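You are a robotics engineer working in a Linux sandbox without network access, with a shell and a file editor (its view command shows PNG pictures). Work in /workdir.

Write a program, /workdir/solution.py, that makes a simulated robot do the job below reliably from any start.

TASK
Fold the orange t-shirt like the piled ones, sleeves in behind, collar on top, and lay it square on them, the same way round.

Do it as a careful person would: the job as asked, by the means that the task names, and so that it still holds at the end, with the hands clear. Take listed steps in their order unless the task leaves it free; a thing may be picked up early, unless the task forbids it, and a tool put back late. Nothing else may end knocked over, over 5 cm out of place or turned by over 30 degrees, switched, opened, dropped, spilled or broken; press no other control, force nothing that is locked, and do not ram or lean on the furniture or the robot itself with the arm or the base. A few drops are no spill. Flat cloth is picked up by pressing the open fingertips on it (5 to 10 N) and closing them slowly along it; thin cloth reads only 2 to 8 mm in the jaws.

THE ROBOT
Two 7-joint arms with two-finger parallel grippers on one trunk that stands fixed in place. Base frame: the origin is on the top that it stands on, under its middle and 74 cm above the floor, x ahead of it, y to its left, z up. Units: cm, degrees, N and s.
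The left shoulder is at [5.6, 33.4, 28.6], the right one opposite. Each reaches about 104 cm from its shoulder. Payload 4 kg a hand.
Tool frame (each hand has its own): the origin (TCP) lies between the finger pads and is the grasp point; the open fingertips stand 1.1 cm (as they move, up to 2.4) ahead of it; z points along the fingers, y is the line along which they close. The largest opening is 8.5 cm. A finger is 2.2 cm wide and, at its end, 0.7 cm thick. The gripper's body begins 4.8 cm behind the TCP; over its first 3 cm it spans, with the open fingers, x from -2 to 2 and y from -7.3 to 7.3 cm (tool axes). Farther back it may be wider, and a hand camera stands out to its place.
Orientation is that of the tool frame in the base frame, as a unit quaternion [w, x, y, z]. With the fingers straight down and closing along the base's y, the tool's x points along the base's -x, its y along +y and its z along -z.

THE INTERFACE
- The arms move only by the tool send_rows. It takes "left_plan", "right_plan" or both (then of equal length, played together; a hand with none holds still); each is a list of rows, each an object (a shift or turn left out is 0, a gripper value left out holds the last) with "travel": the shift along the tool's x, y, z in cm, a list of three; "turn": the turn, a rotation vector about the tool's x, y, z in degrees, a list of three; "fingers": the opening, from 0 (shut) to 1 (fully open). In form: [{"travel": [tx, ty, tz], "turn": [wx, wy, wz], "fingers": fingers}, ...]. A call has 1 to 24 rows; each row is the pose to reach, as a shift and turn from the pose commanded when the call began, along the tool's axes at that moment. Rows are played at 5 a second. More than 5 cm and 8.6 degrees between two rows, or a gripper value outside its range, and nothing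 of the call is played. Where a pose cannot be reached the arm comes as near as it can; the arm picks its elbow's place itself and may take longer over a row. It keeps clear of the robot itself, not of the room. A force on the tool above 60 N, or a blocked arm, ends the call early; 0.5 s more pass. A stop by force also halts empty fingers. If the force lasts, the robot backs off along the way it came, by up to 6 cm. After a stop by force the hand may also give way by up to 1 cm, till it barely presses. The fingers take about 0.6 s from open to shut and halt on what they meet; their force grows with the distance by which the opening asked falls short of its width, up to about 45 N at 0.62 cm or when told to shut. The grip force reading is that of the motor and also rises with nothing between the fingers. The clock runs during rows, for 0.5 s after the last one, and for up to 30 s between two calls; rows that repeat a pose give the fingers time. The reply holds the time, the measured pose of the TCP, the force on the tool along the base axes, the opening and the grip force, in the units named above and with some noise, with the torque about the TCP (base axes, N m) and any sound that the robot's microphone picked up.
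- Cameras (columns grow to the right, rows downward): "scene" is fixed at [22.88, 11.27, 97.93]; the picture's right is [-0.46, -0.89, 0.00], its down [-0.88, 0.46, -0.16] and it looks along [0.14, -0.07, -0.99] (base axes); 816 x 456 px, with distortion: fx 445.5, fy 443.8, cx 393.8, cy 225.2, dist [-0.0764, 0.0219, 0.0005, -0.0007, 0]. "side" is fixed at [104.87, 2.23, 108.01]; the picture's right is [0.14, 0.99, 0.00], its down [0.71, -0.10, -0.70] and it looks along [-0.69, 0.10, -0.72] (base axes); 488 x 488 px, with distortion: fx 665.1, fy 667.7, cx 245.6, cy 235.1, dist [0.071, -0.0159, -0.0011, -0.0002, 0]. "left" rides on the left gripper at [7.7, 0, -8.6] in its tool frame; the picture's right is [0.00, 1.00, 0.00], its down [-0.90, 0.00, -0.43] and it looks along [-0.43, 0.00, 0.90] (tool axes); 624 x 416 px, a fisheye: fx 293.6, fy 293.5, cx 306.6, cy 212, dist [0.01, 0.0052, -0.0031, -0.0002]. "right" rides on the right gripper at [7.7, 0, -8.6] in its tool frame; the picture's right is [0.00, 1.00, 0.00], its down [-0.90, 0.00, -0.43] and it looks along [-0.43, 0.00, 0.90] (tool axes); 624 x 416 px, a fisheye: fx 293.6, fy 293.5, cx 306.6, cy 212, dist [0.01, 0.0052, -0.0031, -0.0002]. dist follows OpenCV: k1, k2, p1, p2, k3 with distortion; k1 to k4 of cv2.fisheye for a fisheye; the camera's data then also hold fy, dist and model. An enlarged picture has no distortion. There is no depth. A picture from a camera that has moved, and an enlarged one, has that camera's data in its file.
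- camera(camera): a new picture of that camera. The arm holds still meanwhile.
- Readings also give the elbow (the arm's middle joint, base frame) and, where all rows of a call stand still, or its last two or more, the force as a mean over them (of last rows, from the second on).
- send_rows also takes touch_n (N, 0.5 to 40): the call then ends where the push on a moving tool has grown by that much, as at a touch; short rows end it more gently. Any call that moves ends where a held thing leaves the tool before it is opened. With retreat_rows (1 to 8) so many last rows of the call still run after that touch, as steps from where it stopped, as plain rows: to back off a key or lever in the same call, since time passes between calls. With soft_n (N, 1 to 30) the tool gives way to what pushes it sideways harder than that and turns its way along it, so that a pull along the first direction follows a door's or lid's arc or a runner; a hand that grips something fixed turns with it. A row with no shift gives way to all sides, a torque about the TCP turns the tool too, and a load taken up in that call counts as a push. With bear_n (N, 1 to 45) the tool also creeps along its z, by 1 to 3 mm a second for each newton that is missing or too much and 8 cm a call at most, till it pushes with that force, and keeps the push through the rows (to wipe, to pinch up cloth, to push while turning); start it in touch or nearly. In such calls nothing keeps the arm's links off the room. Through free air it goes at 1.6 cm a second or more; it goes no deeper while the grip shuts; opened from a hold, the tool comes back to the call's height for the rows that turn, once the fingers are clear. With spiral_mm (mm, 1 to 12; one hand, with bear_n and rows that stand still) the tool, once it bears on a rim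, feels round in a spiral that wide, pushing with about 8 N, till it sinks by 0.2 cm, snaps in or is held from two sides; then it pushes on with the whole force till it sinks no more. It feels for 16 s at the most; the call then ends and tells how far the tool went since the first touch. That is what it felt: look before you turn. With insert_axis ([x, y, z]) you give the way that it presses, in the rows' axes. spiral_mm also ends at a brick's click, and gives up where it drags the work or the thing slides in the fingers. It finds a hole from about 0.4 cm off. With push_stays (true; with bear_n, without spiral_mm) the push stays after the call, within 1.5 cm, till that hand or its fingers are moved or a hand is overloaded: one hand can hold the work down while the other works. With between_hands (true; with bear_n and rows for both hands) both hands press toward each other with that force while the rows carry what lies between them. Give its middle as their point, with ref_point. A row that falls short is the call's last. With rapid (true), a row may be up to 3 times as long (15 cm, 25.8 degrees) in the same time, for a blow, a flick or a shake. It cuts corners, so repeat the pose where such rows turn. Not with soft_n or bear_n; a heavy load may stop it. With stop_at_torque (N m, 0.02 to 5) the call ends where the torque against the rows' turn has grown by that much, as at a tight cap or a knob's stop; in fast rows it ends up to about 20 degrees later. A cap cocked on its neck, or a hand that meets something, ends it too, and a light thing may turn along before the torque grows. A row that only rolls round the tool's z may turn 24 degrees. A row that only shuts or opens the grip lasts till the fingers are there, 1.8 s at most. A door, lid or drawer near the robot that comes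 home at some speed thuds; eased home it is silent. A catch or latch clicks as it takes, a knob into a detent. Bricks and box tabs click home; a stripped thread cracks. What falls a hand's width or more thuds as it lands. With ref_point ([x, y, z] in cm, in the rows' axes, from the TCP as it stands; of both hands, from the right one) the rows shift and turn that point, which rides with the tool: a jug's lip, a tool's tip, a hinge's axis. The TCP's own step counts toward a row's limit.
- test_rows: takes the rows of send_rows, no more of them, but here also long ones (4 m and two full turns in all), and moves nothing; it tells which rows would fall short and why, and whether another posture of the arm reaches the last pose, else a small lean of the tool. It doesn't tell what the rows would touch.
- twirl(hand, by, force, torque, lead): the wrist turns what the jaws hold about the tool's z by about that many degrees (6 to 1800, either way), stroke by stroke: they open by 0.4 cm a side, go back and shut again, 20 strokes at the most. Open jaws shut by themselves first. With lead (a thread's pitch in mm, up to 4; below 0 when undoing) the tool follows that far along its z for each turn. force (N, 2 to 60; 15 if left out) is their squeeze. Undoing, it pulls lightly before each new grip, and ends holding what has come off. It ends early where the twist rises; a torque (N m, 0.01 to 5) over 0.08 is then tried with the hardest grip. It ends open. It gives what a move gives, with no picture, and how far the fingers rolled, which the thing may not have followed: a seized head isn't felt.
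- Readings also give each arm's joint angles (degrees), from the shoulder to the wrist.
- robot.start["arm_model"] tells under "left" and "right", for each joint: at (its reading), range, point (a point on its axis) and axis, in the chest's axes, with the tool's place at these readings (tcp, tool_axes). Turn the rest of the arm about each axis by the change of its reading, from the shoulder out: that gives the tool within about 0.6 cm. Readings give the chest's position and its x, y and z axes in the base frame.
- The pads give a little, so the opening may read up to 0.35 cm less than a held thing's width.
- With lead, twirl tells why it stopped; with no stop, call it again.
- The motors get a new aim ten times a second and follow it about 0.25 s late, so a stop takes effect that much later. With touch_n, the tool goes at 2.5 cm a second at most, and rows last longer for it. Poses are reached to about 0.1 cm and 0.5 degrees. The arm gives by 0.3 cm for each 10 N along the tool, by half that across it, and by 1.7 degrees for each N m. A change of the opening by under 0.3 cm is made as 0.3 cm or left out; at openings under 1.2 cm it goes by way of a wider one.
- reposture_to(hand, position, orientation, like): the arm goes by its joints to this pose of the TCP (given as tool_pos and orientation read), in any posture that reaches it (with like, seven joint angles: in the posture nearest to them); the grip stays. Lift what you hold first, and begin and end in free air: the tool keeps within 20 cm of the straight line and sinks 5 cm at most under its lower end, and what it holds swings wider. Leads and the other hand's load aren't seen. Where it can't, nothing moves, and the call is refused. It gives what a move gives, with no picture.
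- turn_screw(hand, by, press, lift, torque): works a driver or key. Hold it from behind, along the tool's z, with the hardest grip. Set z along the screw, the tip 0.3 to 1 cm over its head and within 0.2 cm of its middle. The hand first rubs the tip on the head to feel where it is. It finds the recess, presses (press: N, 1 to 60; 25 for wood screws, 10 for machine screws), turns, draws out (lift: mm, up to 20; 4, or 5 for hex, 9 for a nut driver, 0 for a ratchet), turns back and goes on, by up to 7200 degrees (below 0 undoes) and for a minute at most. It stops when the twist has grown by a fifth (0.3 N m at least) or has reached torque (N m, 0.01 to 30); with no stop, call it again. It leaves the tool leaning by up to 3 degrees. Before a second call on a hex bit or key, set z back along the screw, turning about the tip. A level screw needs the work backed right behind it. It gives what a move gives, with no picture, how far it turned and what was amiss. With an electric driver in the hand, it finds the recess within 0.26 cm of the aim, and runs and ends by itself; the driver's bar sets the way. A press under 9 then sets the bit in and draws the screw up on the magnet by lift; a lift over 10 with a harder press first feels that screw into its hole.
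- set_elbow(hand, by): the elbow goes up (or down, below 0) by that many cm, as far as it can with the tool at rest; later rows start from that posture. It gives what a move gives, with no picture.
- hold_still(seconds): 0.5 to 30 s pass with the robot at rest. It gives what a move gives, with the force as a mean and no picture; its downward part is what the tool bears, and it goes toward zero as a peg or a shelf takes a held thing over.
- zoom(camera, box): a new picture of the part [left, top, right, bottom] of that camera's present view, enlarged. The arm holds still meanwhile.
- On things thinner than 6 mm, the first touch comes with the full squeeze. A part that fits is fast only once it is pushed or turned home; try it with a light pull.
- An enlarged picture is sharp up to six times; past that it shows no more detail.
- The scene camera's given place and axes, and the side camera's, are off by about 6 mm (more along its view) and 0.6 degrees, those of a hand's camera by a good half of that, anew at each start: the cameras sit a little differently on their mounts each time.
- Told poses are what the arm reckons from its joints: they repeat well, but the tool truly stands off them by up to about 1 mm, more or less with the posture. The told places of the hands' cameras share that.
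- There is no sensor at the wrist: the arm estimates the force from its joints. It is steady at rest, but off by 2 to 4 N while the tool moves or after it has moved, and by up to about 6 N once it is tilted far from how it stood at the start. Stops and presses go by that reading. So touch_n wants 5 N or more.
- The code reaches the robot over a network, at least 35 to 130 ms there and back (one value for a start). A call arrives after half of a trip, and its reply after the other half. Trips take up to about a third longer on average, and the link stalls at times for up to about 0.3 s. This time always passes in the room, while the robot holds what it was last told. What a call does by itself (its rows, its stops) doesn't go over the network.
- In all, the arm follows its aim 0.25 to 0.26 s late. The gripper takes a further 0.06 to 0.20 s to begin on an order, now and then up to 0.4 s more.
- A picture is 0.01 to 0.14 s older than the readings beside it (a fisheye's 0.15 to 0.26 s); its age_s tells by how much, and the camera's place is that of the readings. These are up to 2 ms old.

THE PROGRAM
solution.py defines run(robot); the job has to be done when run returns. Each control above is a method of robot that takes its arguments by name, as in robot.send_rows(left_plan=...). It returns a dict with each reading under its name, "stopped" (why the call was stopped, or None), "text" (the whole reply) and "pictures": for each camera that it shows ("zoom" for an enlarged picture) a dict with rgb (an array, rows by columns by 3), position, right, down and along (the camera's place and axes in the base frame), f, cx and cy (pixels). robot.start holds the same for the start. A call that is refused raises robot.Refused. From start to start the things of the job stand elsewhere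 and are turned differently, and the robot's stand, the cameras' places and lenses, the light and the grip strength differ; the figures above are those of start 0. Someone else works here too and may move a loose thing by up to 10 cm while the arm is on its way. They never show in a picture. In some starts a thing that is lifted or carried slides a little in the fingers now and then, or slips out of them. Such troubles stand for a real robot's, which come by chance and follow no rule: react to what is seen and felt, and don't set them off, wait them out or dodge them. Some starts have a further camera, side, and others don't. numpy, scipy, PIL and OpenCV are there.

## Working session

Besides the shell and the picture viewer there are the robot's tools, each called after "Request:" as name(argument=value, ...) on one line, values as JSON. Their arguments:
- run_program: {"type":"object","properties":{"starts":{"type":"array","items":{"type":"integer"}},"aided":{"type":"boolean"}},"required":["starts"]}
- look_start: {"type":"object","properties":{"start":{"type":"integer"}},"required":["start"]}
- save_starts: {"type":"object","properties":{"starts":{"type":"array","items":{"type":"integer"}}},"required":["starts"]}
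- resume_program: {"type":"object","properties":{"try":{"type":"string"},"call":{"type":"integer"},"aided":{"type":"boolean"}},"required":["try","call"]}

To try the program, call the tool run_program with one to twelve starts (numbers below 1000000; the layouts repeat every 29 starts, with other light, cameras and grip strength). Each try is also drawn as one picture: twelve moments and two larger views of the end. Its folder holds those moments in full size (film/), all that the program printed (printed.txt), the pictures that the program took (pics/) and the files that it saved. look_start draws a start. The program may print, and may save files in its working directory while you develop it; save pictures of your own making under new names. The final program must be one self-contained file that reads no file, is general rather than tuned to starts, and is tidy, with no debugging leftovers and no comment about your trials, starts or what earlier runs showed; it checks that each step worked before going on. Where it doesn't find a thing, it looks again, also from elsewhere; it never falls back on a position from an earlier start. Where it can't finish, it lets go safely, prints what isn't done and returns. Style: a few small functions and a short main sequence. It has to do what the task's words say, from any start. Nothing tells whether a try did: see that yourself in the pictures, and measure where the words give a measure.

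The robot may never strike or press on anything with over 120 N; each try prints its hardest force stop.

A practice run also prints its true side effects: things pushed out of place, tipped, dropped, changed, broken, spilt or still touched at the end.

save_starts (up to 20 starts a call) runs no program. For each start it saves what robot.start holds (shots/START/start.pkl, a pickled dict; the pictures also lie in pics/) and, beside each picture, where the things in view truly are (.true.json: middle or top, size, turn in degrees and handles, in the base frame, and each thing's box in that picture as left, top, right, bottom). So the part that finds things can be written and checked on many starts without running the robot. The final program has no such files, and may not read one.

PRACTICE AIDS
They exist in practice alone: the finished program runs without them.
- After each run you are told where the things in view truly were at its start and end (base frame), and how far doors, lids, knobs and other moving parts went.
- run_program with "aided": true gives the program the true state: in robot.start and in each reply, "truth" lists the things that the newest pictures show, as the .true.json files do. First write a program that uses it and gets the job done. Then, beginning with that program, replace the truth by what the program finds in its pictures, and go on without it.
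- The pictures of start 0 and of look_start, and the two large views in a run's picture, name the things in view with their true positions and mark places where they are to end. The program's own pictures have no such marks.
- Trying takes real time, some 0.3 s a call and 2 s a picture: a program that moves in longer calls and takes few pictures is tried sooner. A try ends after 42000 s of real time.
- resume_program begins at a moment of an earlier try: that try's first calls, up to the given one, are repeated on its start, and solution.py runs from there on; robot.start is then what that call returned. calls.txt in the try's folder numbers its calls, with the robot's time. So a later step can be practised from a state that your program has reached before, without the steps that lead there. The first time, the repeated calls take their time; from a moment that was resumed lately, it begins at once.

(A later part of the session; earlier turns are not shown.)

```bash
cd /workdir; cat src/c_arm.py
```

```text
# ---------------------------------------------------------------- arms

HANDS = ("left", "right")
BASE = {"left": 6 + 33j, "right": 6 - 33j}
FOOTINGS = np.array([0, *BASE.values()])
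SHOULDER_HEIGHT, UPPER_ARM, FOREARM = 28.6, 42.1, 31.4
TIP, WRIST = 2.4, 33.4  # from the shut fingertips back to the TCP, and to the wrist
HAND_BALLS = np.array([[0, 0, -2, 2], [0, 2.6, -7, 2.8], [0, -2.6, -7, 2.8], [0, 0, -12.5, 4.3], [0, 0, -19, 4.6],
                       [0, 0, -26, 4.6], [0, 0, -WRIST, 5.2], [7.7, 0, -12, 2.7], [5.5, 2.5, -18.5, 3],
                       [5.5, -2.5, -18.5, 3]])
FIXED_BALLS = np.array([[0, 0, 3, 6], [2, 0, 10, 5], [-13, 0, 70, 12]] + [[-z / 4, 0, z, 3] for z in range(18, 60, 7)]
                       + [[base.real, base.imag, z, 5] for base in BASE.values() for z in (4, 12, 20, 28)])
LOW, HOVER, FARTHEST = 9, 12, 68  # heights of the fingertips, and how far ahead any part of an arm may go
LINK_RADII = [5.4, 6.5, 8, 5.2, 6, 7.5, 9]  # wider toward the elbow, which the arm places by itself
LEANS = np.r_[0, (np.array([[10], [22], [35], [50], [68]]) * heading(np.arange(0, 360, 30))).ravel()]


def make_pose(place, height, yaw, lean=0):
    return np.stack(np.broadcast_arrays(np.real(place), np.imag(place), height, yaw, np.real(lean), np.imag(lean)), -1)


def place_of(pose):
    return pose[..., 0] + 1j * pose[..., 1]


def raised(pose, by):
    return pose + make_pose(0, by, 0)


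def turned(poses):
    """The tool's rotations at these poses."""
    _, _, _, yaw, lean_x, lean_y = np.reshape(poses, (-1, 6)).T
    upright = Rotation.from_euler("xz", np.c_[np.full_like(yaw, 180), yaw], degrees=True)
    return Rotation.from_rotvec(np.c_[lean_y, -lean_x, 0 * yaw], degrees=True) * upright


def dot(a, b):
    return (a * b).sum(-1, keepdims=True)


def normed(vectors):
    return vectors / np.sqrt(dot(vectors, vectors) + 1e-9)


def gaps(balls, others):
    """The least gap between each set of balls and each other set."""
    a, b = balls.reshape(-1, 4), others.reshape(-1, 4)
    squares = dot(a[:, :3], a[:, :3]) + dot(b[:, :3], b[:, :3]).T - 2 * a[:, :3] @ b[:, :3].T
    gap = np.sqrt(over(squares)) - a[:, 3:] - b[:, 3]
    return gap.reshape(*balls.shape[:2], *others.shape[:2]).min((1, 3))


def posture(hand, poses):
    """How awkward these poses are for the arm with its elbow up, and balls that cover the arm."""
    poses = np.reshape(poses, (-1, 6))
    axes = turned(poses).as_matrix()
    centres = poses[:, None, :3] + HAND_BALLS[:, :3] @ axes.transpose(0, 2, 1)
    shoulder, wrist = np.r_[xy(BASE[hand]), SHOULDER_HEIGHT], centres[:, 6]
    span, line = np.linalg.norm(wrist - shoulder, axis=1, keepdims=True), normed(wrist - shoulder)
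    along = (UPPER_ARM ** 2 - FOREARM ** 2 + span ** 2) / (2 * span)
    upward = normed([0, 0, 1] - line * line[:, 2:])
    elbow = shoulder + along * line + np.sqrt(over(UPPER_ARM ** 2 - along ** 2)) * upward
    forearm, fingers = normed(wrist - elbow), axes[..., 2]
    hinge, outward = normed(np.cross(fingers, forearm)), place_of(wrist) - BASE[hand]
    bend = np.degrees(np.arccos(np.clip(dot(forearm, fingers)[:, 0], -1, 1)))
    roll = np.degrees(np.arccos(np.clip(dot(hinge, axes[..., 1])[:, 0], -1, 1)))
    roll = np.maximum(roll, np.abs(poses[:, 3] - bearing(outward)))
    links = np.stack([start + share * (elbow - start) for start in (wrist, shoulder + 0 * wrist)
                      for share in (0.25, 0.5, 0.75)] + [elbow], 1)
    balls = np.concatenate([np.dstack([centres, 0 * centres[..., 0] + HAND_BALLS[:, 3]]),
                            np.dstack([links, 0 * links[..., 0] + LINK_RADII])], 1)
    room = np.minimum(gaps(balls[:, :12], FIXED_BALLS[None])[:, 0], (balls[:, 1:, 2] - balls[:, 1:, 3]).min(1))
    behind, ahead = ((BASE[hand] - place_of(elbow)) / unit(outward)).real, (balls[..., 0] + balls[..., 3]).max(1)
    excess = [29.5 - span[:, 0], span[:, 0] - 68, (bend - 102) / 3, (25 - bend) / 4, (roll - 130) / 9,
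              (behind - 3) / 3, (20 - np.abs(outward)) / 3, 1.5 * (2.5 - room), ahead - FARTHEST]
    return (over(np.array(excess)) ** 2).sum(0), balls


class Course:
    """A hand's way with the leans it could take at each pose.

    For a pinch both fingertips stay level. With a roll, the hand keeps that lean along the pinched ridge.
    """

    def __init__(self, hand, way, surcharge=0, roll=None):
        low, ridge = way[:, 2:3] < LOW, heading(way[:, 3:4])
        self.leans = np.tile(LEANS, (len(way), 1)) if roll is None else ridge * (roll + 1j * np.linspace(-48, 48, 9))
        if low[0]:
            self.leans[0] = ridge[0] * (np.linspace(-42, 42, len(LEANS)) if roll is None else roll)
        self.hand, self.poses = hand, way[:, None] + make_pose(0, 0, 0, self.leans)
        strain, balls = posture(hand, self.poses)
        self.costs = strain.reshape(self.leans.shape) + np.abs(self.leans) ** 2 / np.where(low, 900, 2400)
        self.costs += surcharge / len(way)
        if low[0]:
            self.costs[0] += posture(hand, raised(self.poses[0], HOVER))[0]
        self.balls = balls.reshape(*self.leans.shape, -1, 4)
        self.least = self.costs.min(1).sum()


def fit_pair(first, second, limit=np.inf):
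    """The leans with which two courses stay in reach and clear of each other: the cost and the ways."""
    total, chosen = 0, []
    for k in range(len(first.poses)):
        costs = [course.costs[k].copy() for course in (first, second)]
        for cost, course, last in zip(costs, (first, second), chosen[-1] if chosen else ()):
            cost += np.abs(course.leans[k] - course.leans[k - 1, last]) ** 2 / 900
        for spread in (0, 6):
            a, b = (np.flatnonzero(cost <= cost.min() + spread) for cost in costs)
            clash = over(5 - gaps(first.balls[k, a], second.balls[k, b])) ** 2
            if not clash.any():
                break
        both = costs[0][a, None] + costs[1][b] + clash
        i, j = np.unravel_index(both.argmin(), both.shape)
        total += both[i, j]
        chosen.append((a[i], b[j]))
        if total > limit:
            return np.inf, None
    steps = np.arange(len(chosen))
    return total, {course.hand: course.poses[steps, pick] for course, pick in zip((first, second), zip(*chosen))}


def best_pair(pairs):
    best = np.inf, None
    for first, second in sorted(pairs, key=lambda pair: pair[0].least + pair[1].least):
        if first.least + second.least < best[0]:
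            best = cheapest([best, fit_pair(first, second, best[0])])
    return best


def pinch_courses(hand, way, twists, rolls):
    """The courses of a hand for a way that begins with a pinch: either way round, and a little twisted."""
    for flip, twist, roll in itertools.product((0, 180), twists, rolls):
        course = way + make_pose(0, 0, flip + twist)
        off = course[:, 3] - bearing(place_of(course) - BASE[hand])
        course[:, 3] -= 360 * round((off.min() + off.max()) / 720)
        yield Course(hand, course, abs(twist) / 18, roll)


def rest_pose(hand):
    outward = heading(10 * np.sign(BASE[hand].imag))
    return make_pose(BASE[hand] + 27 * outward, 44, bearing(outward))


def plan_ways(ways, twists=(0, -25, 25), rolls=(None,)):
    """Fit yaws and leans to the hands' ways: the cost, and each hand's poses. A hand with no way rests."""
    stops = len(next(iter(ways.values())))
    ways = {hand: ways.get(hand, np.tile(rest_pose(hand), (stops, 1))) for hand in HANDS}
    courses = [pinch_courses(hand, way, twists, rolls) if way[0, 2] < LOW else [Course(hand, way)]
               for hand, way in ways.items()]
    return best_pair(itertools.product(*courses))


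def reach_cost(hand, places):
    """A quick guess at how awkward it is to work at these places."""
    distance = np.abs(places - BASE[hand])
    excess = [(30 - distance) / 9, (20 - distance) / 3, (distance - 63) / 10, (distance - 86) / 2,
              (19 - np.abs(places)) / 3, (12 - np.real(places)) / 4]
    return (over(np.array(excess)) ** 2).sum(0)


def pair_cost(left, right):
    """A quick guess at how awkward it is to have the hands at these places together."""
    apart = []
    for sign, hand, own, other in ((-1, "left", left, right), (1, "right", right, left)):
        seen = (other - BASE[hand]) * np.conj(unit(own - BASE[hand]))
        apart.append(np.where(seen.real < np.abs(own - BASE[hand]), sign * seen.imag, np.abs(own - other)))
    return reach_cost("left", left) + reach_cost("right", right) + (over(15 - np.minimum(*apart)) / 5) ** 2


class Rig:
    """The robot, moved by poses of the fingertips."""

    def __init__(self, robot):
        self.robot, self.state = robot, dict(robot.start)
        self.yaw, self.holding, self.misses = dict.fromkeys(HANDS, 0), set(), 0

    def call(self, control, **arguments):
        reply = getattr(self.robot, control)(**arguments)
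        self.state.update(reply)
        return reply

    def time(self):
        return self.state["time_s"]

    def picture(self, hand):
        return self.call("camera", camera=hand)["pictures"][hand]

    def tool(self, hand):
        position, orientation = self.state[hand + "_tool_pos"], self.state[hand + "_orientation"]
        return np.array(position), Rotation.from_quat(np.roll(orientation, -1))

    def pose(self, hand):
        position, rotation = self.tool(hand)
        fingers = rotation.apply([0, 0, 1])
        lean = unit(place_of(fingers)) * np.degrees(np.arccos(np.clip(-fingers[2], -1, 1)))
        yaw = -bearing(place_of((turned(make_pose(0, 0, 0, lean))[0].inv() * rotation).apply([1, 0, 0])))
        tip = position + TIP * fingers
        return make_pose(place_of(tip), tip[2], self.yaw[hand] + wrap(yaw - self.yaw[hand]), lean)

    def holds(self, hand, least=0.12):
        return least < self.state[hand + "_grip_width"] < 2.4

    def settle(self, hand, pose):
        """Go to a pose by the joints, with the elbow up and the wrist bent the usual way."""
        rotation, swivel = turned(pose)[0], float(-np.sign(BASE[hand].imag) * bearing(place_of(pose) - BASE[hand]))
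        self.call("reposture_to", hand=hand, position=(pose[:3] - rotation.apply([0, 0, TIP])).tolist(),
                  orientation=np.roll(rotation.as_quat(), 1).tolist(), like=[swivel, 15, 0, 90, 0, 75, 0])
        self.yaw[hand] = pose[3]

    def unwind(self, limit=55):
        """Settle an arm whose elbow has swung out further than that or whose wrist has flipped."""
        for hand in HANDS:
            joints = self.state[hand + "_joint angles"]
            if abs(joints[2]) > limit or joints[5] < 0:
                with contextlib.suppress(self.robot.Refused):
                    self.settle(hand, self.pose(hand))

    def rows(self, hand, poses, openings):
        position, rotation = self.tool(hand)
        goals = turned(poses)
        travels = rotation.inv().apply(poses[:, :3] - goals.apply([0, 0, TIP]) - position)
        turns = (rotation.inv() * goals).as_rotvec(degrees=True)
        return [{"travel": travel.tolist(), "turn": turn.tolist(),
                 **({} if np.isnan(cm) or hand in self.holding else {"fingers": cm / 8.5})}
                for travel, turn, cm in zip(travels, turns, openings)]

    def move(self, ways, openings=np.nan, step=4.4, **options):
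        """Lead the hands through their poses together, free ones with these openings (cm); tell if they got there."""
        ways = {hand: np.vstack([self.pose(hand), way]) for hand, way in ways.items()}
        legs = np.abs(np.diff(list(ways.values()), axis=1))
        length, swing = np.linalg.norm(legs[..., :3], axis=2), np.linalg.norm(legs[..., 4:], axis=2) + legs[..., 3]
        counts = np.ceil(np.maximum(length / step, swing / 8.2).max(0) + 1e-6).astype(int)
        times = np.concatenate([k + np.arange(1, count + 1) / count for k, count in enumerate(counts)])
        openings = np.repeat(np.broadcast_to(openings, counts.shape), counts).astype(float)
        for part in np.array_split(np.arange(len(times)), np.ceil(len(times) / 24)):
            poses = {hand: np.array([np.interp(times[part], np.arange(len(way)), column) for column in way.T]).T
                     for hand, way in ways.items()}
            plans = {hand + "_plan": self.rows(hand, poses[hand], openings[part]) for hand in ways}
            stopped = self.call("send_rows", **plans, **options)["stopped"]
            self.yaw.update({hand: poses[hand][:, 3].mean() for hand in ways})
            self.yaw.update({hand: self.pose(hand)[3] for hand in ways})
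            if stopped or any(np.linalg.norm(self.pose(hand)[:3] - poses[hand][-1, :3]) > 1.5 for hand in ways):
                return False
        return True

    def glide(self, ways, openings=np.nan):
        """Like move, with the hands leaning further where reach or the other hand asks for it."""
        stops = len(next(iter(ways.values())))
        _, fitted = fit_pair(*(Course(hand, ways.get(hand, np.tile(self.pose(hand), (stops, 1)))) for hand in HANDS))
        return self.move({hand: fitted[hand] for hand in ways}, openings)

    def travel(self, goals, openings=np.nan):
        """Bring hands to new poses through free air, together or one after the other."""
        shares = np.linspace(0, 1, 7)[:, None]
        ways = {hand: self.pose(hand) + shares * (goals.get(hand, self.pose(hand)) - self.pose(hand)) for hand in HANDS}
        for hand in goals:
            ways[hand][1:-1, 2] = np.maximum(ways[hand][1:-1, 2], HOVER)
        together, early, late = np.arange(1, 7), np.minimum(np.arange(1, 13), 6), over(np.arange(-5, 7))
        timings = [(together, together)] + [(early, late), (late, early)] * (len(goals) == 2)
        _, fitted = best_pair([[Course(hand, ways[hand][timing], len(timing) / 6)
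                                for hand, timing in zip(HANDS, pair)] for pair in timings])
        if not self.move({hand: np.vstack([fitted[hand][:-1], goals[hand]]) for hand in goals}, openings):
            raise Setback("a hand did not get to its place")
```

```bash
cd /workdir; sed -n 1,330p src/d_job.py
```

```text
# ---------------------------------------------------------------- places

FOLD, TAPER = 8.6, 0.4  # a side is lifted that far from the middle: a little less at the collar, more at the hem
STRIP = 9.4  # how far from the middle that fold ends up
COLLAR_END, WAIST, HEM_END = -3.9, -22.8, -39.5  # where along its length the shirt is pinched for folding
HANGING = 4  # the stop of a route at which the cloth hangs ready to be laid

# Points all over the flat shirt, and over the shirt as it is trailed by one hand and laid down by two.
BODY = np.r_[NECK, -NECK,
             np.add.outer(np.linspace(SHOULDER.real, HEM.real, 6), np.linspace(-1j, 1j, 4) * HEM.imag).flat]
SLEEVES = np.array([-7 + 18j, -14 + 21j, -7 - 18j, -14 - 21j])
TRAILED = np.add.outer([-8j, 0, 8j], [-12, -22, -32, -41, -48]).ravel()
OPENED = np.r_[trace([22j, -14 + 20j, -29 + 14j, -31, -30 - 15j, -21 - 17j, -22j], 7),
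               np.add.outer([-2, -15], [-9j, 0, 9j]).flat]


class Scene:
    """The table and the pile as last seen, and the sites at which the shirt could be folded."""

    def __init__(self, pictures):
        top, self.foreign = find_table(pictures)
        self.edge, self.pile, self.pile_seen_whole, self.folding = depth_in(top), None, False, None
        self.clear = self.clearance()

    def clearance(self):
        taken = self.foreign | (np.abs(MAP[..., None] - FOOTINGS) < 6).any(2)
        return -depth_in(taken | self.on_pile(MAP))

    def on_pile(self, places, margin=0.5):
        if not self.pile:
            return np.zeros(np.shape(places), bool)
        return (np.abs(xy(self.pile.frame.local(places))) < np.array(self.pile[1:]) / 2 + margin).all(-1)

    def place_pile(self, pile):
        moved = not self.pile or abs(pile.frame.origin - self.pile.frame.origin) > 2
        self.pile = pile
        self.clear = self.clearance()
        if moved:
            self.folding = folding_sites(self)

    def note_pile(self, picture):
        """Take the pile's place from a picture; tell if it shows that, or shows the pile where it was."""
        view = read_view(picture, PILE_TOP - 1.2)
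        if area(view.blue) < 200:
            return False
        pile, whole = find_pile(view)
        if whole or not self.pile_seen_whole:
            self.place_pile(pile)
            self.pile_seen_whole = whole
        return whole or self.pile_seen_whole and self.on_pile(MAP[view.blue], 1.2).mean() > 0.95

    def sites(self):
        """All the frames worth trying on the table, in a column."""
        spots = MAP[::10, ::10][(self.edge[::10, ::10] > 0) & (self.clear[::10, ::10] > 0)]
        spots = spots[(spots.real > 8) & (np.abs(spots) < 70)]
        return Frame(*(grid.reshape(-1, 1) for grid in np.meshgrid(spots, heading(np.arange(0, 360, 10)))))

    def brink(self, places, margin):
        """How badly each row of places lacks that margin to the table's edge."""
        return ((over(margin - lookup(self.edge, places)) / 3) ** 2).sum(-1)

    def crowding(self, places, overhang=1.0):
        """How badly cloth at each row of places would hang over the edge or lie against something."""
        return overhang * self.brink(places, 1) + ((over(2.5 - lookup(self.clear, places)) / 2) ** 2).sum(-1)

    def aloof(self, places):
        """How far each row of places is from the best site for folding."""
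        sites, costs = self.folding
        return ((np.abs(places - sites.world(WAIST)[np.argmin(costs)]) / 11) ** 2).sum(-1)

    def straying(self, places, height):
        """How badly a hand at these places would leave the free part of the table."""
        off = over(4 - lookup(self.edge, places))
        if np.ndim(height) or height >= LOW:
            return (np.minimum(off, over(np.abs(places) - 55)) / 2) ** 2
        return ((off + over(5 - lookup(self.clear, places)) + over(np.abs(places) - 58) / 2) / 2) ** 2

    def effort(self, left, right, height=0):
        """How awkward it is to have the hands at each row of places."""
        return (pair_cost(left, right) + self.straying(left, height) + self.straying(right, height)).sum(-1)


def promising(sites, costs, apart=9):
    """The sites with their costs, cheapest first, leaving out those much like an earlier one."""
    while np.isfinite(costs).any():
        k = np.argmin(costs)
        site = Frame(sites.origin[k, 0], sites.ahead[k, 0])
        yield costs[k], site
        alike = (np.abs(sites.origin - site.origin) < apart) & (np.abs(sites.ahead - site.ahead) < apart / 22)
        costs = np.where(alike[:, 0], np.inf, costs)


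def choose_site(sites, costs, planner, tries=4):
    """The best of a few promising sites once the ways there are planned: the cost, the site and the ways."""
    results = []
    for guess, site in itertools.islice(promising(sites, costs), tries):
        if results and guess + 1.5 > cheapest(results)[0]:
            break
        cost, ways = planner(site)
        results.append((guess + cost, site, ways))
    return cheapest(results)


def laying_stops(length, drag, spare=3):
    """Distances along a site and heights by which hanging cloth of that length is laid down on it."""
    shares = np.array([0.96, 0.72, 0.48, 0.24])
    along = np.r_[-length - drag - 2, -(length + drag) * shares, -2, 0]
    return along, np.r_[length + spare, length * shares + 0.5, 3.5, 1]


def route(hold, toward, site, stops, turn):
    """Places, angles and heights from a hold, up over the cloth that lies toward that side, to the stops at a site."""
    along, heights = stops
    peeled, shares = hold.origin + toward * heights[0] / 4, np.array([0, 1 / 3, 2 / 3])
    places = np.r_[hold.origin, peeled + shares * (site.world(along[0]) - peeled), site.world(along)]
    angles = bearing(hold.ahead) + turn * np.r_[0, shares, np.ones(len(along))]
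    return places, angles, np.r_[0, 0.7 * heights[0], heights[0] + 2.5, heights[0] + 2.5, heights]


def solo_ways(hold, site, stops, twist):
    """The two ways for one hand to carry cloth by a hold, turning it either way round."""
    turn = wrap(bearing(site.ahead / hold.ahead) + twist)
    routes = [route(hold, -hold.ahead, site, stops, turn + more) for more in (0, -360 * np.sign(turn))]
    return [make_pose(places, heights, angles) for places, angles, heights in routes]


def pair_ways(hold, toward, site, stops, left, widening=1):
    """Ways for two hands that carry cloth by the places left and -left of a hold, without crossing."""
    start, end = (wrap(bearing(frame.ahead * left / 1j)) for frame in (hold, site))
    places, angles, heights = route(hold, toward, site, stops, end - start)
    left = left * np.where(np.arange(len(places)) > HANGING, widening, 1)
    return {hand: make_pose(places + sign * left * heading(angles), heights, angles + 90)
            for hand, sign in zip(HANDS, (1, -1))}


def carrying_cost(scene, sites, stops, left):
    along, heights = (values[[0, 2, 3, 4]] for values in stops)
    return (0.7 * scene.effort(sites.world(along + left), sites.world(along - left), heights)
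            + scene.effort(sites.world(left), sites.world(-left)))


def tucking_cost(scene, sites):
    """How awkward it would be to tuck in the sides of a shirt that lies at these sites."""
    collars, hems = (sites.world(end + FOLD * np.array([1j, -1j])) for end in (COLLAR_END, HEM_END))
    return np.minimum(scene.effort(collars, hems), scene.effort(hems, collars))


def lying_cost(scene, sites):
    return scene.crowding(sites.world(BODY)) + scene.crowding(sites.world(SLEEVES), 0.2)


def folding_cost(scene, site):
    """How awkward it would be to fold a shirt that lies at a site, and to pile it."""
    piling, _ = plan_piling(scene.pile.frame, Frame(site.world(WAIST), site.ahead), STRIP - WAIST_INSET)
    return piling + tucking_cost(scene, site)


def folding_sites(scene):
    """A column of good sites to fold the shirt at, and their costs."""
    sites, left = scene.sites(), 7j * np.sign(scene.pile.frame.ahead.real)
    guesses = tucking_cost(scene, sites) + lying_cost(scene, sites)
    guesses += scene.effort(sites.world(WAIST + left), sites.world(WAIST - left))
    shortlist = [site for _, site in itertools.islice(promising(sites, guesses, 5), 80)]
    sites = Frame(*np.transpose(shortlist)[..., None])
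    return sites, lying_cost(scene, sites) + [folding_cost(scene, site) for site in shortlist]


# ---------------------------------------------------------------- looking

SURVEY = (43 + 26j, 43 - 26j)


def look_pose(hand, place, height=46):
    outward = unit(place - BASE[hand])
    distance = np.clip(abs(place - BASE[hand]), 20, 60)
    lean = np.clip(distance - 27, 0, 12)
    return make_pose(BASE[hand] + (distance + 7 - lean) * outward, height, bearing(outward), lean * outward)


def look_at(rig, place):
    """A picture of a place from the nearer hand, with the other one out of the way."""
    hand, other = sorted(HANDS, key=lambda hand: abs(place - BASE[hand]))
    rig.travel({hand: look_pose(hand, place), other: rest_pose(other)}, 8.5)
    rig.unwind(33)
    return rig.picture(hand)


def survey(rig):
    """Raise both hands and take stock of the table: the scene, and roughly where the shirt lies."""
    for hand, place in zip(HANDS, SURVEY):
        rig.settle(hand, look_pose(hand, place, 48))
    pictures = [rig.picture(hand) for hand in HANDS]
    views, scene = [read_view(picture) for picture in pictures], Scene(pictures)
    shirt, blue = max((view.shirt for view in views), key=area), max((view.blue for view in views), key=area)
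    look_for_pile(rig, scene, MAP[blue].mean() if blue.any() else 30)
    if not scene.pile:
        raise Impasse("the pile is nowhere to be seen")
    return scene, MAP[shirt].mean() if shirt.any() else 30


def look_for_pile(rig, scene, guess):
    """Look at the pile from one place after another; tell if its place is then certain."""
    return any(scene.note_pile(look_at(rig, place)) for place in (guess, guess + 8j, guess - 8j, *SURVEY))


def look_for_shirt(rig, guess, height=0.4):
    """A view of the whole shirt, looked for at a guess first."""
    for place in (guess, *SURVEY, 25, 20 + 55j, 20 - 55j) * 2:
        for looks_left in (2, 1, 0):
            view = read_view(look_at(rig, place), height)
            if area(view.shirt) < 100:
                break
            middle, cut_off = MAP[view.shirt].mean(), area(morph(view.shirt, cv2.MORPH_DILATE, 1) & ~view.seen)
            if not looks_left or cut_off < 4 or cut_off < 15 and abs(middle - place) < 6:
                return view
            place = middle
    raise Impasse("the shirt is nowhere to be seen")


def check_unmoved(rig, hand, shirt, place, height):
    view = read_view(rig.picture(hand), height)
    near = view.seen & (np.abs(MAP - place) < 7)
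    if area(near & (view.shirt != shirt)) > 0.25 * area(near):
        raise Setback("the shirt has been moved")


# ---------------------------------------------------------------- handling

Pinch = namedtuple("Pinch", "gape press")  # the opening and the force with which the fingers are set on the cloth
LIGHT, DEEP = Pinch(3, 6), Pinch(6, 10)  # for the top layer, and for the one below it as well
RUB = 0.34 * np.array([1, -0.5, 0.5, -0.5, 0.5])


def pinch(rig, scene, ways, shirt, outward=0, kind=LIGHT):
    """Take hold where the low ways begin; after each miss, more firmly and further into the cloth.

    If it is told which way is outward, the finger on the inner side stays put, so the cloth does too.
    """
    grips = {hand: way[0] for hand, way in ways.items() if way[0, 2] < LOW}
    extra, shifts, landings = min(rig.misses, 3), {}, {}
    kind = Pinch(min(kind.gape + extra, DEEP.gape), min(kind.press + extra, DEEP.press))
    for hand, grip in grips.items():
        axis, floor = heading(grip[3] + 90), PILE_TOP * scene.on_pile(place_of(grip), 1)
        further_in = extra * unit(MAP[shirt].mean() - place_of(grip))
        height = floor + 1.1 * np.sin(np.radians(np.hypot(*grip[4:])))
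        shifts[hand] = make_pose(axis * (outward / axis).real * LIGHT.gape / 2, 0, 0)
        landings[hand] = grip + shifts[hand] + make_pose(further_in, height, 0)
    hovering = {hand: raised(landings[hand], HOVER) if hand in grips else way[0] for hand, way in ways.items()}
    rig.travel(hovering, kind.gape)
    rig.unwind()
    for hand, grip in grips.items():
        check_unmoved(rig, hand, shirt, place_of(grip), landings[hand][2] + 0.4)
    rig.move({hand: [raised(pose, 2)] for hand, pose in landings.items()})
    press_and_close(rig, landings, shifts, kind)
    rig.holding.update(grips)
    rig.misses = 0 if all(rig.holds(hand, 0.175) for hand in grips) else rig.misses + 1
    if rig.misses:
        raise Setback("the fingers caught too little cloth")


def press_and_close(rig, landings, shifts, kind):
    """Set the open fingertips on the cloth and close them slowly along it, rubbing a little."""
    for hand, pose in landings.items():
        rig.move({hand: [raised(pose, -pose[2] - 1)]}, touch_n=kind.press)
    shares = np.array([0.2, 0.4, 0.6, 0.85, 0.85])[:, None]
    ways = {hand: rig.pose(hand) - shares * shifts[hand] + make_pose(RUB * heading(pose[3]), 0, 0)
            for hand, pose in landings.items()}
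    rig.move(ways, np.r_[np.linspace(kind.gape, 1.3, 4)[1:], 0, 0])


def check_held(rig):
    if not all(map(rig.holds, rig.holding)):
        raise Setback("the shirt has slipped from the fingers")


def carry(rig, ways, first=1, last=None, step=4.4):
    """Lead the hands through that part of their ways with the cloth held; if held up, settle the arms and go on."""
    for _ in range(2):
        rest = {hand: way[first:last] for hand, way in ways.items()}
        arrived = rig.move(rest, step=step)
        check_held(rig)
        if arrived:
            return
        rig.unwind(15)
        first += np.argmin(sum(np.linalg.norm((rest[hand] - rig.pose(hand))[:, :3], axis=1) for hand in rest))
    raise Setback("a hand was held up")


def hang(rig, ways):
    carry(rig, ways, 1, HANGING + 1)
    rig.unwind(60)


def let_go(rig, onward=0, opening=2.5):
    """Open the hands, stroke the pinched edge flat along that way, and lift them."""
    poses = {hand: rig.pose(hand) for hand in rig.holding}
    rig.holding.clear()
    stroke = make_pose(np.array([0, 0.5, 1, 1]) * onward, [0, 0.2, 0.8, HOVER], 0)
    rig.glide({hand: pose + stroke for hand, pose in poses.items()}, opening)


def put_down(rig, scene):
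    """Lower cloth that still hangs in the air, by one hand, on the freest part of the table."""
    carriers = [hand for hand in HANDS if hand in rig.holding and rig.holds(hand) and rig.pose(hand)[2] > 18]
    for hand in carriers[:1]:
        costs = (over(15 - np.minimum(scene.edge - 3, scene.clear)) + reach_cost(hand, MAP)
                 + scene.aloof(MAP[..., None]))
        free = MAP.flat[np.argmin(costs)]
        _, ways = plan_ways({hand: make_pose(free, [50, 30, LOW], bearing(free - BASE[hand]))})
        rig.glide({each: make_pose(place_of(rig.pose(each)), [45], rig.pose(each)[3]) for each in rig.holding})
        rig.holding = {hand}
        rig.travel({each: way[0] for each, way in ways.items()}, 2.5)
        carry(rig, ways)


@contextlib.contextmanager
def recovering(rig, scene):
    """Try something; after a setback, say so and get the hands free."""
    try:
        yield
    except (Setback, rig.robot.Refused) as setback:
        print("Setback:", setback)
        with contextlib.suppress(Setback, rig.robot.Refused):
            put_down(rig, scene)
        if rig.holding:
            let_go(rig)
```

```bash
cd /workdir; sed -n 330,640p src/d_job.py
```

```text
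# ---------------------------------------------------------------- spreading

NEAR_INSET, FAR_INSET = 2, 5  # how far inside its ends the trailed shirt is held
TWISTS = (50, -40, 140)  # how far the hanging shirt is turned before it is trailed, round by round
Grip = namedtuple("Grip", "along across inset")  # where two hands hold the flat shirt, and how far inside its edge
BY_HEM, BY_SHOULDERS, BY_NECK = Grip(-38, 13.3, 3), Grip(-6.7, 12.5, 3), Grip(-2.7, 5.8, 2.5)


def outermost(scene, shirt, score):
    """The frame at the point of the outline with the best score, among those that fingers can be set on."""
    ring = outline(shirt)
    hindrance = 4 * over(2.5 - lookup(scene.edge, ring)) + 2 * over(1.5 - lookup(scene.clear, ring))
    return corner_at(shirt, ring[np.argmax(score(ring) - hindrance)])


def broad_corner(scene, shirt):
    middle, rounded = MAP[shirt].mean(), depth_in(morph(shirt, cv2.MORPH_OPEN, 3))
    return outermost(scene, shirt, lambda ring: np.abs(ring - middle) + 0.8 * lookup(rounded, ring))


def next_corner(scene, shirt, held, rounds):
    """A corner to try: after a round that failed, the far end of that round or else one that was not held."""
    if not held:
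        return broad_corner(scene, shirt)
    if rounds % 3:
        return outermost(scene, shirt, lambda ring: np.abs(ring - held[0]) - np.abs(ring - held[1]) / 2)
    middle = MAP[shirt].mean()
    return outermost(scene, shirt, lambda ring: np.abs(ring - middle) - over(12 - np.abs(ring - np.c_[held])).sum(0))


def draw_out(rig, scene, shirt, corner, twist):
    """Lift the shirt by a corner and trail it along the table; give the frame of that corner."""
    hold, sites, stops = Frame(corner.world(-NEAR_INSET), corner.ahead), scene.sites(), laying_stops(42, 6)
    ends = [sites.origin, sites.world(-39)]
    costs = scene.effort(*ends[::-1 if scene.pile.frame.ahead.real < 0 else 1]) + scene.crowding(sites.world(TRAILED))
    costs += 3 * scene.brink(sites.world(np.array([-24, -36, -48])), 14) + scene.aloof(sites.world(-22))
    stop_places, results = sites.world(stops[0][::2]), []
    for hand in HANDS:
        def planner(site):
            return cheapest([plan_ways({hand: way}, (0, -15, 15)) for way in solo_ways(hold, site, stops, twist)])

        carrying = reach_cost(hand, stop_places) + scene.straying(stop_places, stops[1][::2])
        results.append(choose_site(sites, costs + carrying.sum(1) + reach_cost(hand, hold.origin), planner))
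    _, site, ways = cheapest(results)
    pinch(rig, scene, ways, shirt)
    hang(rig, ways)
    carry(rig, ways, HANGING + 1)
    let_go(rig)
    return site


def stretch(rig, scene, ways):
    """Draw the hands apart till the hanging cloth is taut, and fit the rest of their ways to that width."""
    def apart():
        return abs(place_of(rig.pose("left") - rig.pose("right")))

    planned = place_of(ways["left"][-1] - ways["right"][-1])
    outward = make_pose(unit(planned) * (52 - apart()) / 2, 0, 0)
    rig.move({"left": [rig.pose("left") + outward], "right": [rig.pose("right") - outward]}, touch_n=5)
    rig.call("hold_still", seconds=0.5)
    check_held(rig)
    change, results = unit(planned) * (apart() - 1) - planned, []
    for share in (0.5, 0.25, 0.75, 0, 1):
        moved = {hand: make_pose(place_of(ways[hand]) + part * change, *ways[hand].T[2:4])[HANGING:]
                 for hand, part in zip(HANDS, (share, share - 1))}
        cost, moved = plan_ways(moved)
        results.append((cost + abs(share - 0.5) + scene.effort(*(place_of(moved[hand][-1:]) for hand in HANDS)), moved))
    return cheapest(results)[1]


def opening_cost(scene, sites, stops, nearward, leftward):
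    """How awkward it is to lay the opened shirt at these sites, with its near end and the left hand to those sides."""
    shoulders = [sites.world(-8 + 22 * nearward), sites.world(-23 + 8 * nearward)]
    cloth = sites.world(OPENED.real + nearward * OPENED.imag)
    return (carrying_cost(scene, sites, stops, 23 * leftward) + scene.crowding(cloth) + scene.aloof(sites.world(-13))
            + scene.effort(*shoulders[::1 if nearward == leftward else -1]) + 1.5 * nearward.imag)


def plan_opening(scene, near, far):
    """The best site and ways for laying the shirt down by the holds at its two ends."""
    span, sites, stops, results = near.origin - far.origin, scene.sites(), laying_stops(32, 3), []
    for nearward, leftward in itertools.product((1j, -1j), repeat=2):
        hold, left = Frame(far.origin + span / 2, unit(span) / nearward), leftward * abs(span) / 2

        def planner(site):
            ways = pair_ways(hold, 0, site, stops, left, 46 / abs(span))
            for hand, corner in zip(HANDS, (near, far) if nearward == leftward else (far, near)):
                ways[hand][0, 3] += np.clip(bearing((corner.ahead / span) ** 2) / 2, -45, 45)
            return plan_ways(ways, (0, -20, 20))

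        if pair_cost(hold.world(left), hold.world(-left)) < pair_cost(hold.world(-left), hold.world(left)) + 3:
            turning = np.abs(sites.ahead - hold.ahead)[:, 0] ** 2 / 2
            results.append(choose_site(sites, opening_cost(scene, sites, stops, nearward, leftward) + turning, planner))
    return cheapest(results)[1:]


def open_out(rig, scene, trail):
    """Take both ends of the trailed shirt, hang it taut and lay it down; give its place and the places held."""
    shirt = look_for_shirt(rig, trail.world(-20)).shirt
    near = outermost(scene, shirt, lambda ring: trail.local(ring).real - np.abs(trail.local(ring).imag) / 4)
    far = outermost(scene, shirt, lambda ring: np.abs(ring - near.origin))
    near, far = Frame(near.world(-NEAR_INSET), near.ahead), Frame(far.world(-FAR_INSET), far.ahead)
    site, ways = plan_opening(scene, near, far)
    pinch(rig, scene, ways, shirt)
    hang(rig, ways)
    laying = stretch(rig, scene, ways)
    carry(rig, laying)
    let_go(rig, 2 * site.ahead)
    order = sorted(HANDS, key=lambda hand: abs(place_of(ways[hand][0]) - near.origin))
    return site.world(-13), [place_of(laying[hand][-1]) for hand in order]


def edge_hold(scene, shirt, frame, grip):
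    """A hold for two hands just inside the cloth's edge ahead of a frame, and the local place of its left end."""
    local = frame.local(MAP[morph(shirt, cv2.MORPH_OPEN, 1)])
    hindrance = (over(3 - np.abs(lookup(scene.clear, frame.world(local - 1)))) ** 2
                 + over(4.2 - lookup(scene.edge, frame.world(local - grip.inset))) ** 2)
    score = local.real - 1.5 * hindrance
    left, right = (frame.world(local[np.argmax(score - 4 * np.abs(local.imag - side))] - grip.inset)
                   for side in (grip.across, -grip.across))
    return Frame((left + right) / 2, unit(left - right) / 1j), 1j * abs(left - right) / 2


def spread(rig, scene, shirt, frame, grip, turn_over=False):
    """Lift the shirt by one end and lay it where it can be folded; give its place."""
    from_middle = grip.along - HEM.real / 2
    end, (flats, folding), results = np.sign(from_middle), scene.folding, []
    hold, across = edge_hold(scene, shirt, Frame(frame.origin, end * frame.ahead), grip)
    outward, hold = hold.ahead, Frame(hold.origin, -hold.ahead if turn_over else hold.ahead)
    sites = Frame(flats.world(grip.along), end * flats.ahead)
    stops = laying_stops(abs(from_middle) - HEM.real / 2, 3, 5)
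    for left in (across, -across):
        def planner(site):
            return plan_ways(pair_ways(hold, -outward, site, stops, left), (0, -25, 25, -55, 55))

        carrying = carrying_cost(scene, sites, stops, left) + pair_cost(hold.world(left), hold.world(-left))
        results.append(choose_site(sites, folding + 0.3 * carrying, planner, 6))
    _, site, ways = cheapest(results)
    pinch(rig, scene, ways, shirt, outward)
    hang(rig, ways)
    carry(rig, ways, HANGING + 1)
    let_go(rig, 4 * site.ahead)
    return site.world(-14)


def sleeves_aside(scene, shirt, frame):
    """Tell that no sleeve lies on the body: each one shows beside it, or hangs over the table's edge."""
    local = frame.local(MAP[shirt])
    return all(area((side * local.imag > HEM.imag + 1) & (local.real > WAIST)) > 9
               or lookup(scene.edge, frame.world(-12 + 18j * side)) < 1 for side in (1, -1))


def ready_to_fold(scene, view, frame, lifts):
    """Tell if the flat shirt lies face up and at a good enough site; less will do after several lifts."""
    return (area(view.printed) > 10 and (lifts > 2 or sleeves_aside(scene, view.shirt, frame))
            and folding_cost(scene, frame) < scene.folding[1].min() + 10 + 10 * lifts)


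def lay_flat(rig, scene, place):
    """Get the shirt to lie flat, face up, at a good site; give its frame, at the neck."""
    held, rounds, lifts = [], 0, 0
    while rig.time() < TIME_LIMIT:
        view = look_for_shirt(rig, place)
        face_down = area(view.printed) < 1.5
        whole_misfit, whole = match(view.shirt, SKIRT + YOKE)
        skirt_misfit, skirt = match(view.shirt, SKIRT, hidden=scene.edge < 0.5)
        upper_misfit, upper = cheapest([match(view.shirt, edges) for edges in (UPPER_EDGE, mirrored(UPPER_EDGE))])
        flat = whole_misfit < 1 and skirt_misfit < 0.72
        if flat and ready_to_fold(scene, view, whole, lifts):
            return whole
        if flat or skirt_misfit < 0.75 and lifts % 4 < 3:
            chest_shows = skirt.local(MAP[view.shirt]).real.max() > -6
            place = spread(rig, scene, view.shirt, whole if flat else skirt, BY_HEM, face_down and chest_shows)
            lifts += 1
        elif upper_misfit < 0.65:
            place = spread(rig, scene, view.shirt, upper, BY_SHOULDERS, face_down)
            lifts += 1
        else:
            trail = draw_out(rig, scene, view.shirt, next_corner(scene, view.shirt, held, rounds), TWISTS[rounds % 3])
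            (place, held), rounds, lifts = open_out(rig, scene, trail), rounds + 1, 0
    raise Impasse("the shirt would not lie flat")


# ---------------------------------------------------------------- folding

WAIST_INSET = 3.2  # how far inside its sides the strip is held
SLACK, ROLL = 0.4, 12  # while it hangs the hands close in and roll inward, which keeps the tucked sides in
LAST_STOP = -9.2  # where along the pile the waist is set down
ROUNDING = 1.1  # by how much a folded shirt is larger than its top looks


def shape(left, right):
    """The edges that show of a shirt that is that wide to either side of its middle."""
    hem = HEM.real + 1j * np.array([left, left, -right, -right]) + [17, 0, 0, 17]
    return [[-1.3 - 8j, *NECKLINE, -1.3 + 8j], hem]


def tuck(rig, scene, shirt, frame, side, drag):
    """Lift one fold line till the side beyond it hangs free, and lay the line back with that side underneath."""
    outward, local = 1j * side * frame.ahead, frame.local(MAP[shirt])
    line = local.real[np.abs(local.imag - side * (FOLD - 1)) < 1]
    ends = min(np.percentile(line, 99.5) - 2.7, COLLAR_END + 1), line.min() + 2
    inward, heights = np.array([0, 4.2, 14, 7, -drag]), [0, 10.4, 16, 8, 1.2]
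    ways = [make_pose(frame.world(end + 1j * side * fold) - inward * outward, heights, bearing(frame.ahead))
            for end, fold in zip(ends, (FOLD - TAPER, FOLD + TAPER))]
    _, ways = cheapest([plan_ways(dict(zip(order, ways)), (0, -12, 12)) for order in (HANDS, HANDS[::-1])])
    pinch(rig, scene, ways, shirt)
    carry(rig, ways, 1, 3)
    carry(rig, ways, 3, step=3)
    let_go(rig, outward)


def plan_piling(pile, hold, across):
    """The cost and the ways of bringing a strip onto the pile, held that far to either side of its waist."""
    length, shares = -WAIST - 1, np.array([1, 1, 0.5, 0])
    stops = LAST_STOP + length * shares, PILE_TOP + length * shares + [3, 0, 1.2, 2.4]
    ways = pair_ways(hold, 0, pile, stops, 1j * across * np.sign(pile.ahead.real))
    inward = np.r_[0, np.ones(len(shares) + 2), 0] * unit(place_of(ways["right"] - ways["left"]))
    closing_in = make_pose(SLACK * inward, 0, 0, ROLL * inward)
    return plan_ways({"left": ways["left"] + closing_in, "right": ways["right"] - closing_in}, (0,), range(-40, 41, 10))


def pile_up(rig, scene, shirt, strip):
    """Lift the strip by its waist, so that it hangs doubled, and lay it on the pile with the collar half on top."""
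    if not look_for_pile(rig, scene, scene.pile.frame.origin):
        raise Setback("the pile is not in full view")
    waist, local = strip.length / 2 + WAIST, strip.frame.local(MAP[shirt])
    low, high = np.percentile(local.imag[np.abs(local.real - waist) < 2], [1, 99])
    hold = Frame(strip.frame.world(waist + 0.5j * (low + high)), strip.frame.ahead)
    _, ways = plan_piling(scene.pile.frame, hold, (high - low) / 2 - WAIST_INSET)
    pinch(rig, scene, ways, shirt, kind=DEEP)
    hang(rig, ways)
    carry(rig, ways, HANGING + 1, step=2.5)
    let_go(rig, 0, 3.5)


def fold_and_pile(rig, scene, frame):
    """Tuck both sides under, sleeves and all, till nothing stands out; then double the strip onto the pile."""
    widths = {1: HEM.imag, -1: HEM.imag}
    for _ in range(6):
        shirt = look_for_shirt(rig, frame.world(-20), 0.6).shirt
        misfit, frame = match(shirt, shape(*widths.values()), frame)
        if misfit > 1.4:
            break
        across = frame.local(MAP[shirt]).imag
        standing_out = [side for side in widths if (side * across).max() > STRIP + 1.6]
        with recovering(rig, scene):
            if not standing_out:
                return pile_up(rig, scene, shirt, box_round(shirt, frame.ahead))
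            side = max(standing_out, key=widths.get)
            tuck(rig, scene, shirt, frame, side, drag=1 if widths[-side] > STRIP else 0)
            widths[side] = STRIP
    raise Setback("the shirt is out of shape")


def flaws_of(view, pile):
    """What may be amiss with the piled shirt, each as a share of what would still pass."""
    ring, emblem = pile.frame.local(outline(view.shirt)), pile.frame.local(MAP[view.printed])
    overhangs = np.array([xy(ring).max(0), -xy(ring).min(0)]) - (np.array(pile[1:]) + ROUNDING) / 2
    flanks = [side * ring.imag[(side * ring.imag > 5) & (np.abs(ring.real) < 9)] for side in (1, -1)]
    return {"its edges are off those of the pile": np.abs(overhangs).max() / 2.5,
            "its size is not that of the others": np.abs(overhangs.sum(0)).max() / 2.5,
            "something sticks out": max(flank.max() - np.median(flank) if len(flank) else 9 for flank in flanks) / 1.5,
            "it is not square": (1 - area(view.shirt) / np.ptp(xy(ring), axis=0).prod()) / 0.2,
            "its front is not in the middle on top": abs(emblem.imag.mean()) / 2.5 if area(view.printed) > 20 else 9,
            "the pile shows beside it": area(view.blue) / 70}


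def inspect(rig, scene):
    """A view of the piled shirt, its worst flaw and how grave that is."""
    view = look_for_shirt(rig, scene.pile.frame.origin, PILE_TOP + 1)
    return view, *max(flaws_of(view, scene.pile).items(), key=lambda flaw: flaw[1])


# ---------------------------------------------------------------- the job

LAST_REFOLD, TIME_LIMIT = 620, 900  # s


def do_job(rig):
    """Go through the steps, anew after a setback, till the shirt lies neatly on the pile."""
    scene = place = None
    for _ in range(20):
        with recovering(rig, scene):
            if not scene:
                scene, place = survey(rig)
                continue
            fold_and_pile(rig, scene, lay_flat(rig, scene, place))
            view, flaw, gravity = inspect(rig, scene)
            if gravity < 1:
                return
            if rig.time() > LAST_REFOLD:
                raise Impasse("the shirt lies on the pile, but " + flaw)
            print("Folding again:", flaw)
            place = spread(rig, scene, view.shirt, box_round(view.shirt, scene.pile.frame.ahead).frame, BY_NECK)
    raise Impasse("the shirt is not folded on the pile")


def run(robot):
    try:
        do_job(Rig(robot))
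        print("The shirt lies folded on the pile.")
    except Impasse as reason:
        print("Not done:", reason)
```

```bash
cd /workdir; ls runs | tail -30; python3 dev/brief.py 018_start16 018_start7 018_start1 018_start28 2>&1 | cut -c1-220
```

```text
014_start12
014_start13
014_start18
014_start25
014_start3
014_start6
015_start12
015_start13
015_start18
015_start25
015_start3
015_start6
016_start13
016_start17
016_start24
016_start25
016_start26
016_start9
017_start0
017_start13
017_start15
017_start16
017_start19
017_start23
018_start1
018_start15
018_start16
018_start21
018_start28
018_start7
== 018_start16

13 t38 [1.97 1.74 1.28 1.17] draw_out r(26,14,0)0.45 ->r(30,-18) 
30 t69 [] open_out l(18,19,1)0.35 r(29,-17,1)0.61 taut43 ->l(23,28) r(8,-12) 
49 t103 [1.30 0.49 1.17 1.20] spread l(9,-12,1)0.45 r(38,-9,0)0.32 ->l(37,-20) r(8,-19) 
67 t144 [1.26 0.53 0.66 1.21] spread l(9,-15,0)0.19 r(35,-12,1)0.45 ->l(36,-19) r(9,-19) 
84 t183 [1.36 0.79 1.21 0.80] draw_out r(18,19,0)0.38 ->r(22,-23) 
102 t217 [] open_out l(19,21,1)0.38 r(22,-23,1)0.38 taut51 ->l(25,34) r(8,-14) 
122 t254 [1.46 1.36 0.48 0.45] spread l(41,4,0)0.29 r(20,-9,0)0.29 ->l(15,22) r(39,18) 
141 t290 [0.71 0.36 0.97 0.48 RTT 0.61] tuck l(17,18,1)0.38 r(8,-16,1)0.38 ->l(15,19) r(6,-16) 
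158 t316 [0.62] tuck l(32,16,0)0.38 r(24,-20,0)0.32 ->l(33,16) r(25,-20) <box (20.6,0.6) 77.8 42.2 x 18.9> 
177 t350 [0.51] pile_up l(26,-2,0)0.8 r(15,0,1)0.7 <wall>
== 018_start7

13 t35 [1.96 1.72 1.27 1.15] draw_out r(39,18,0)0.4 ->r(32,-20) 
30 t64 [] open_out l(20,16,1)0.4 r(32,-20,1)0.47 taut43 ->l(26,26) r(11,-13) 
48 t95 [1.29 0.55 1.24 1.28] spread l(13,-12,0)0.47 r(41,-13,0)0.32 ->l(36,-21) r(9,-16) 
64 t130 [1.31 0.82 0.97 1.15] draw_out l(39,16,0)0.32 ->l(33,-10) 
81 t160 [] open_out l(38,32,0)0.36 r(33,-9,0)0.4 taut47 ->l(26,28) r(10,-16) 
100 t196 [1.35 0.52 1.26 1.23] spread l(45,12,0)0.29 r(39,-14,0)0.44 ->l(36,-21) r(10,-16) 
117 t228 [0.97 0.68 0.89 0.96 RFT] spread l(11,-14,0)0.36 r(36,-17,0)0.4 ->l(36,-21) r(10,-17) 
136 t270 [1.42 0.66 1.09 0.95] spread l(36,-17,1)0.44 r(9,-14,1)0.4 ->l(36,-21) r(10,-16) 
150 t297 [1.32 0.71 0.95 0.93] draw_out r(29,18,0)0.32 ->r(32,-20) 
166 t322 [] open_out l(16,12,0)0.32 r(30,-21,1)0.36 taut43 <wall>
== 018_start1

14 t38 [1.97 1.74 1.30 1.18] draw_out r(19,18,0)0.29 ->r(22,-25) 
31 t68 [] open_out l(24,14,1)0.32 r(23,-23,1)0.4 taut43 ->l(23,31) r(8,-9) 
49 t97 [1.33 0.34 1.25 1.24] spread l(44,10,0)0.36 r(32,-14,0)0.36 ->l(36,-19) r(10,-14) 
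67 t127 [0.53 0.47 0.95 0.85 RTT 0.53] tuck l(20,22,1)0.36 r(14,-12,0)0.4 ->l(18,23) r(12,-12) 
84 t154 [0.69] tuck l(35,20,0)0.32 r(30,-16,0)0.36 ->l(36,20) r(30,-16) <box (23.7,4.1) 81.7 42.7 x 18.6> 
103 t184 [0.65] pile_up l(29,2,1)0.76 r(18,4,1)0.68 ->l(60,31) r(56,21) <flaws {edges: 0.43, size: 0.5, sticks: 0.61, is: 0.62, front: 0.9, pile: 0.0}> <The shirt lies folded on the pile.>
== 018_start28

13 t35 [1.97 1.74 1.28 1.18] draw_out r(18,12,0)0.4 ->r(25,-20) 
30 t64 [] open_out l(19,18,1)0.36 r(25,-20,1)0.4 taut43 ->l(23,28) r(8,-12) 
48 t94 [1.41 0.62 1.03 1.11] spread l(47,8,0)0.24 r(32,-14,0)0.43 ->l(45,-2) r(22,-16) 
66 t123 [0.68 0.61 0.93 0.90 RTT 0.69] tuck l(6,18,1)0.36 r(24,-11,1)0.29 ->l(4,17) r(22,-12) 
84 t153 [0.46] tuck l(17,26,1)0.36 r(38,-2,0)0.36 ->l(17,27) r(39,-2) <box (20.4,7.2) 127.1 42.1 x 18.7> 
102 t181 [0.68] pile_up l(25,9,1)0.6 r(17,3,1)0.6 ->l(55,22) r(46,17) <flaws {edges: 0.71, size: 0.96, sticks: 0.81, is: 0.79, front: 0.57, pile: 0.0}> <The shirt lies folded on the pile.>
```

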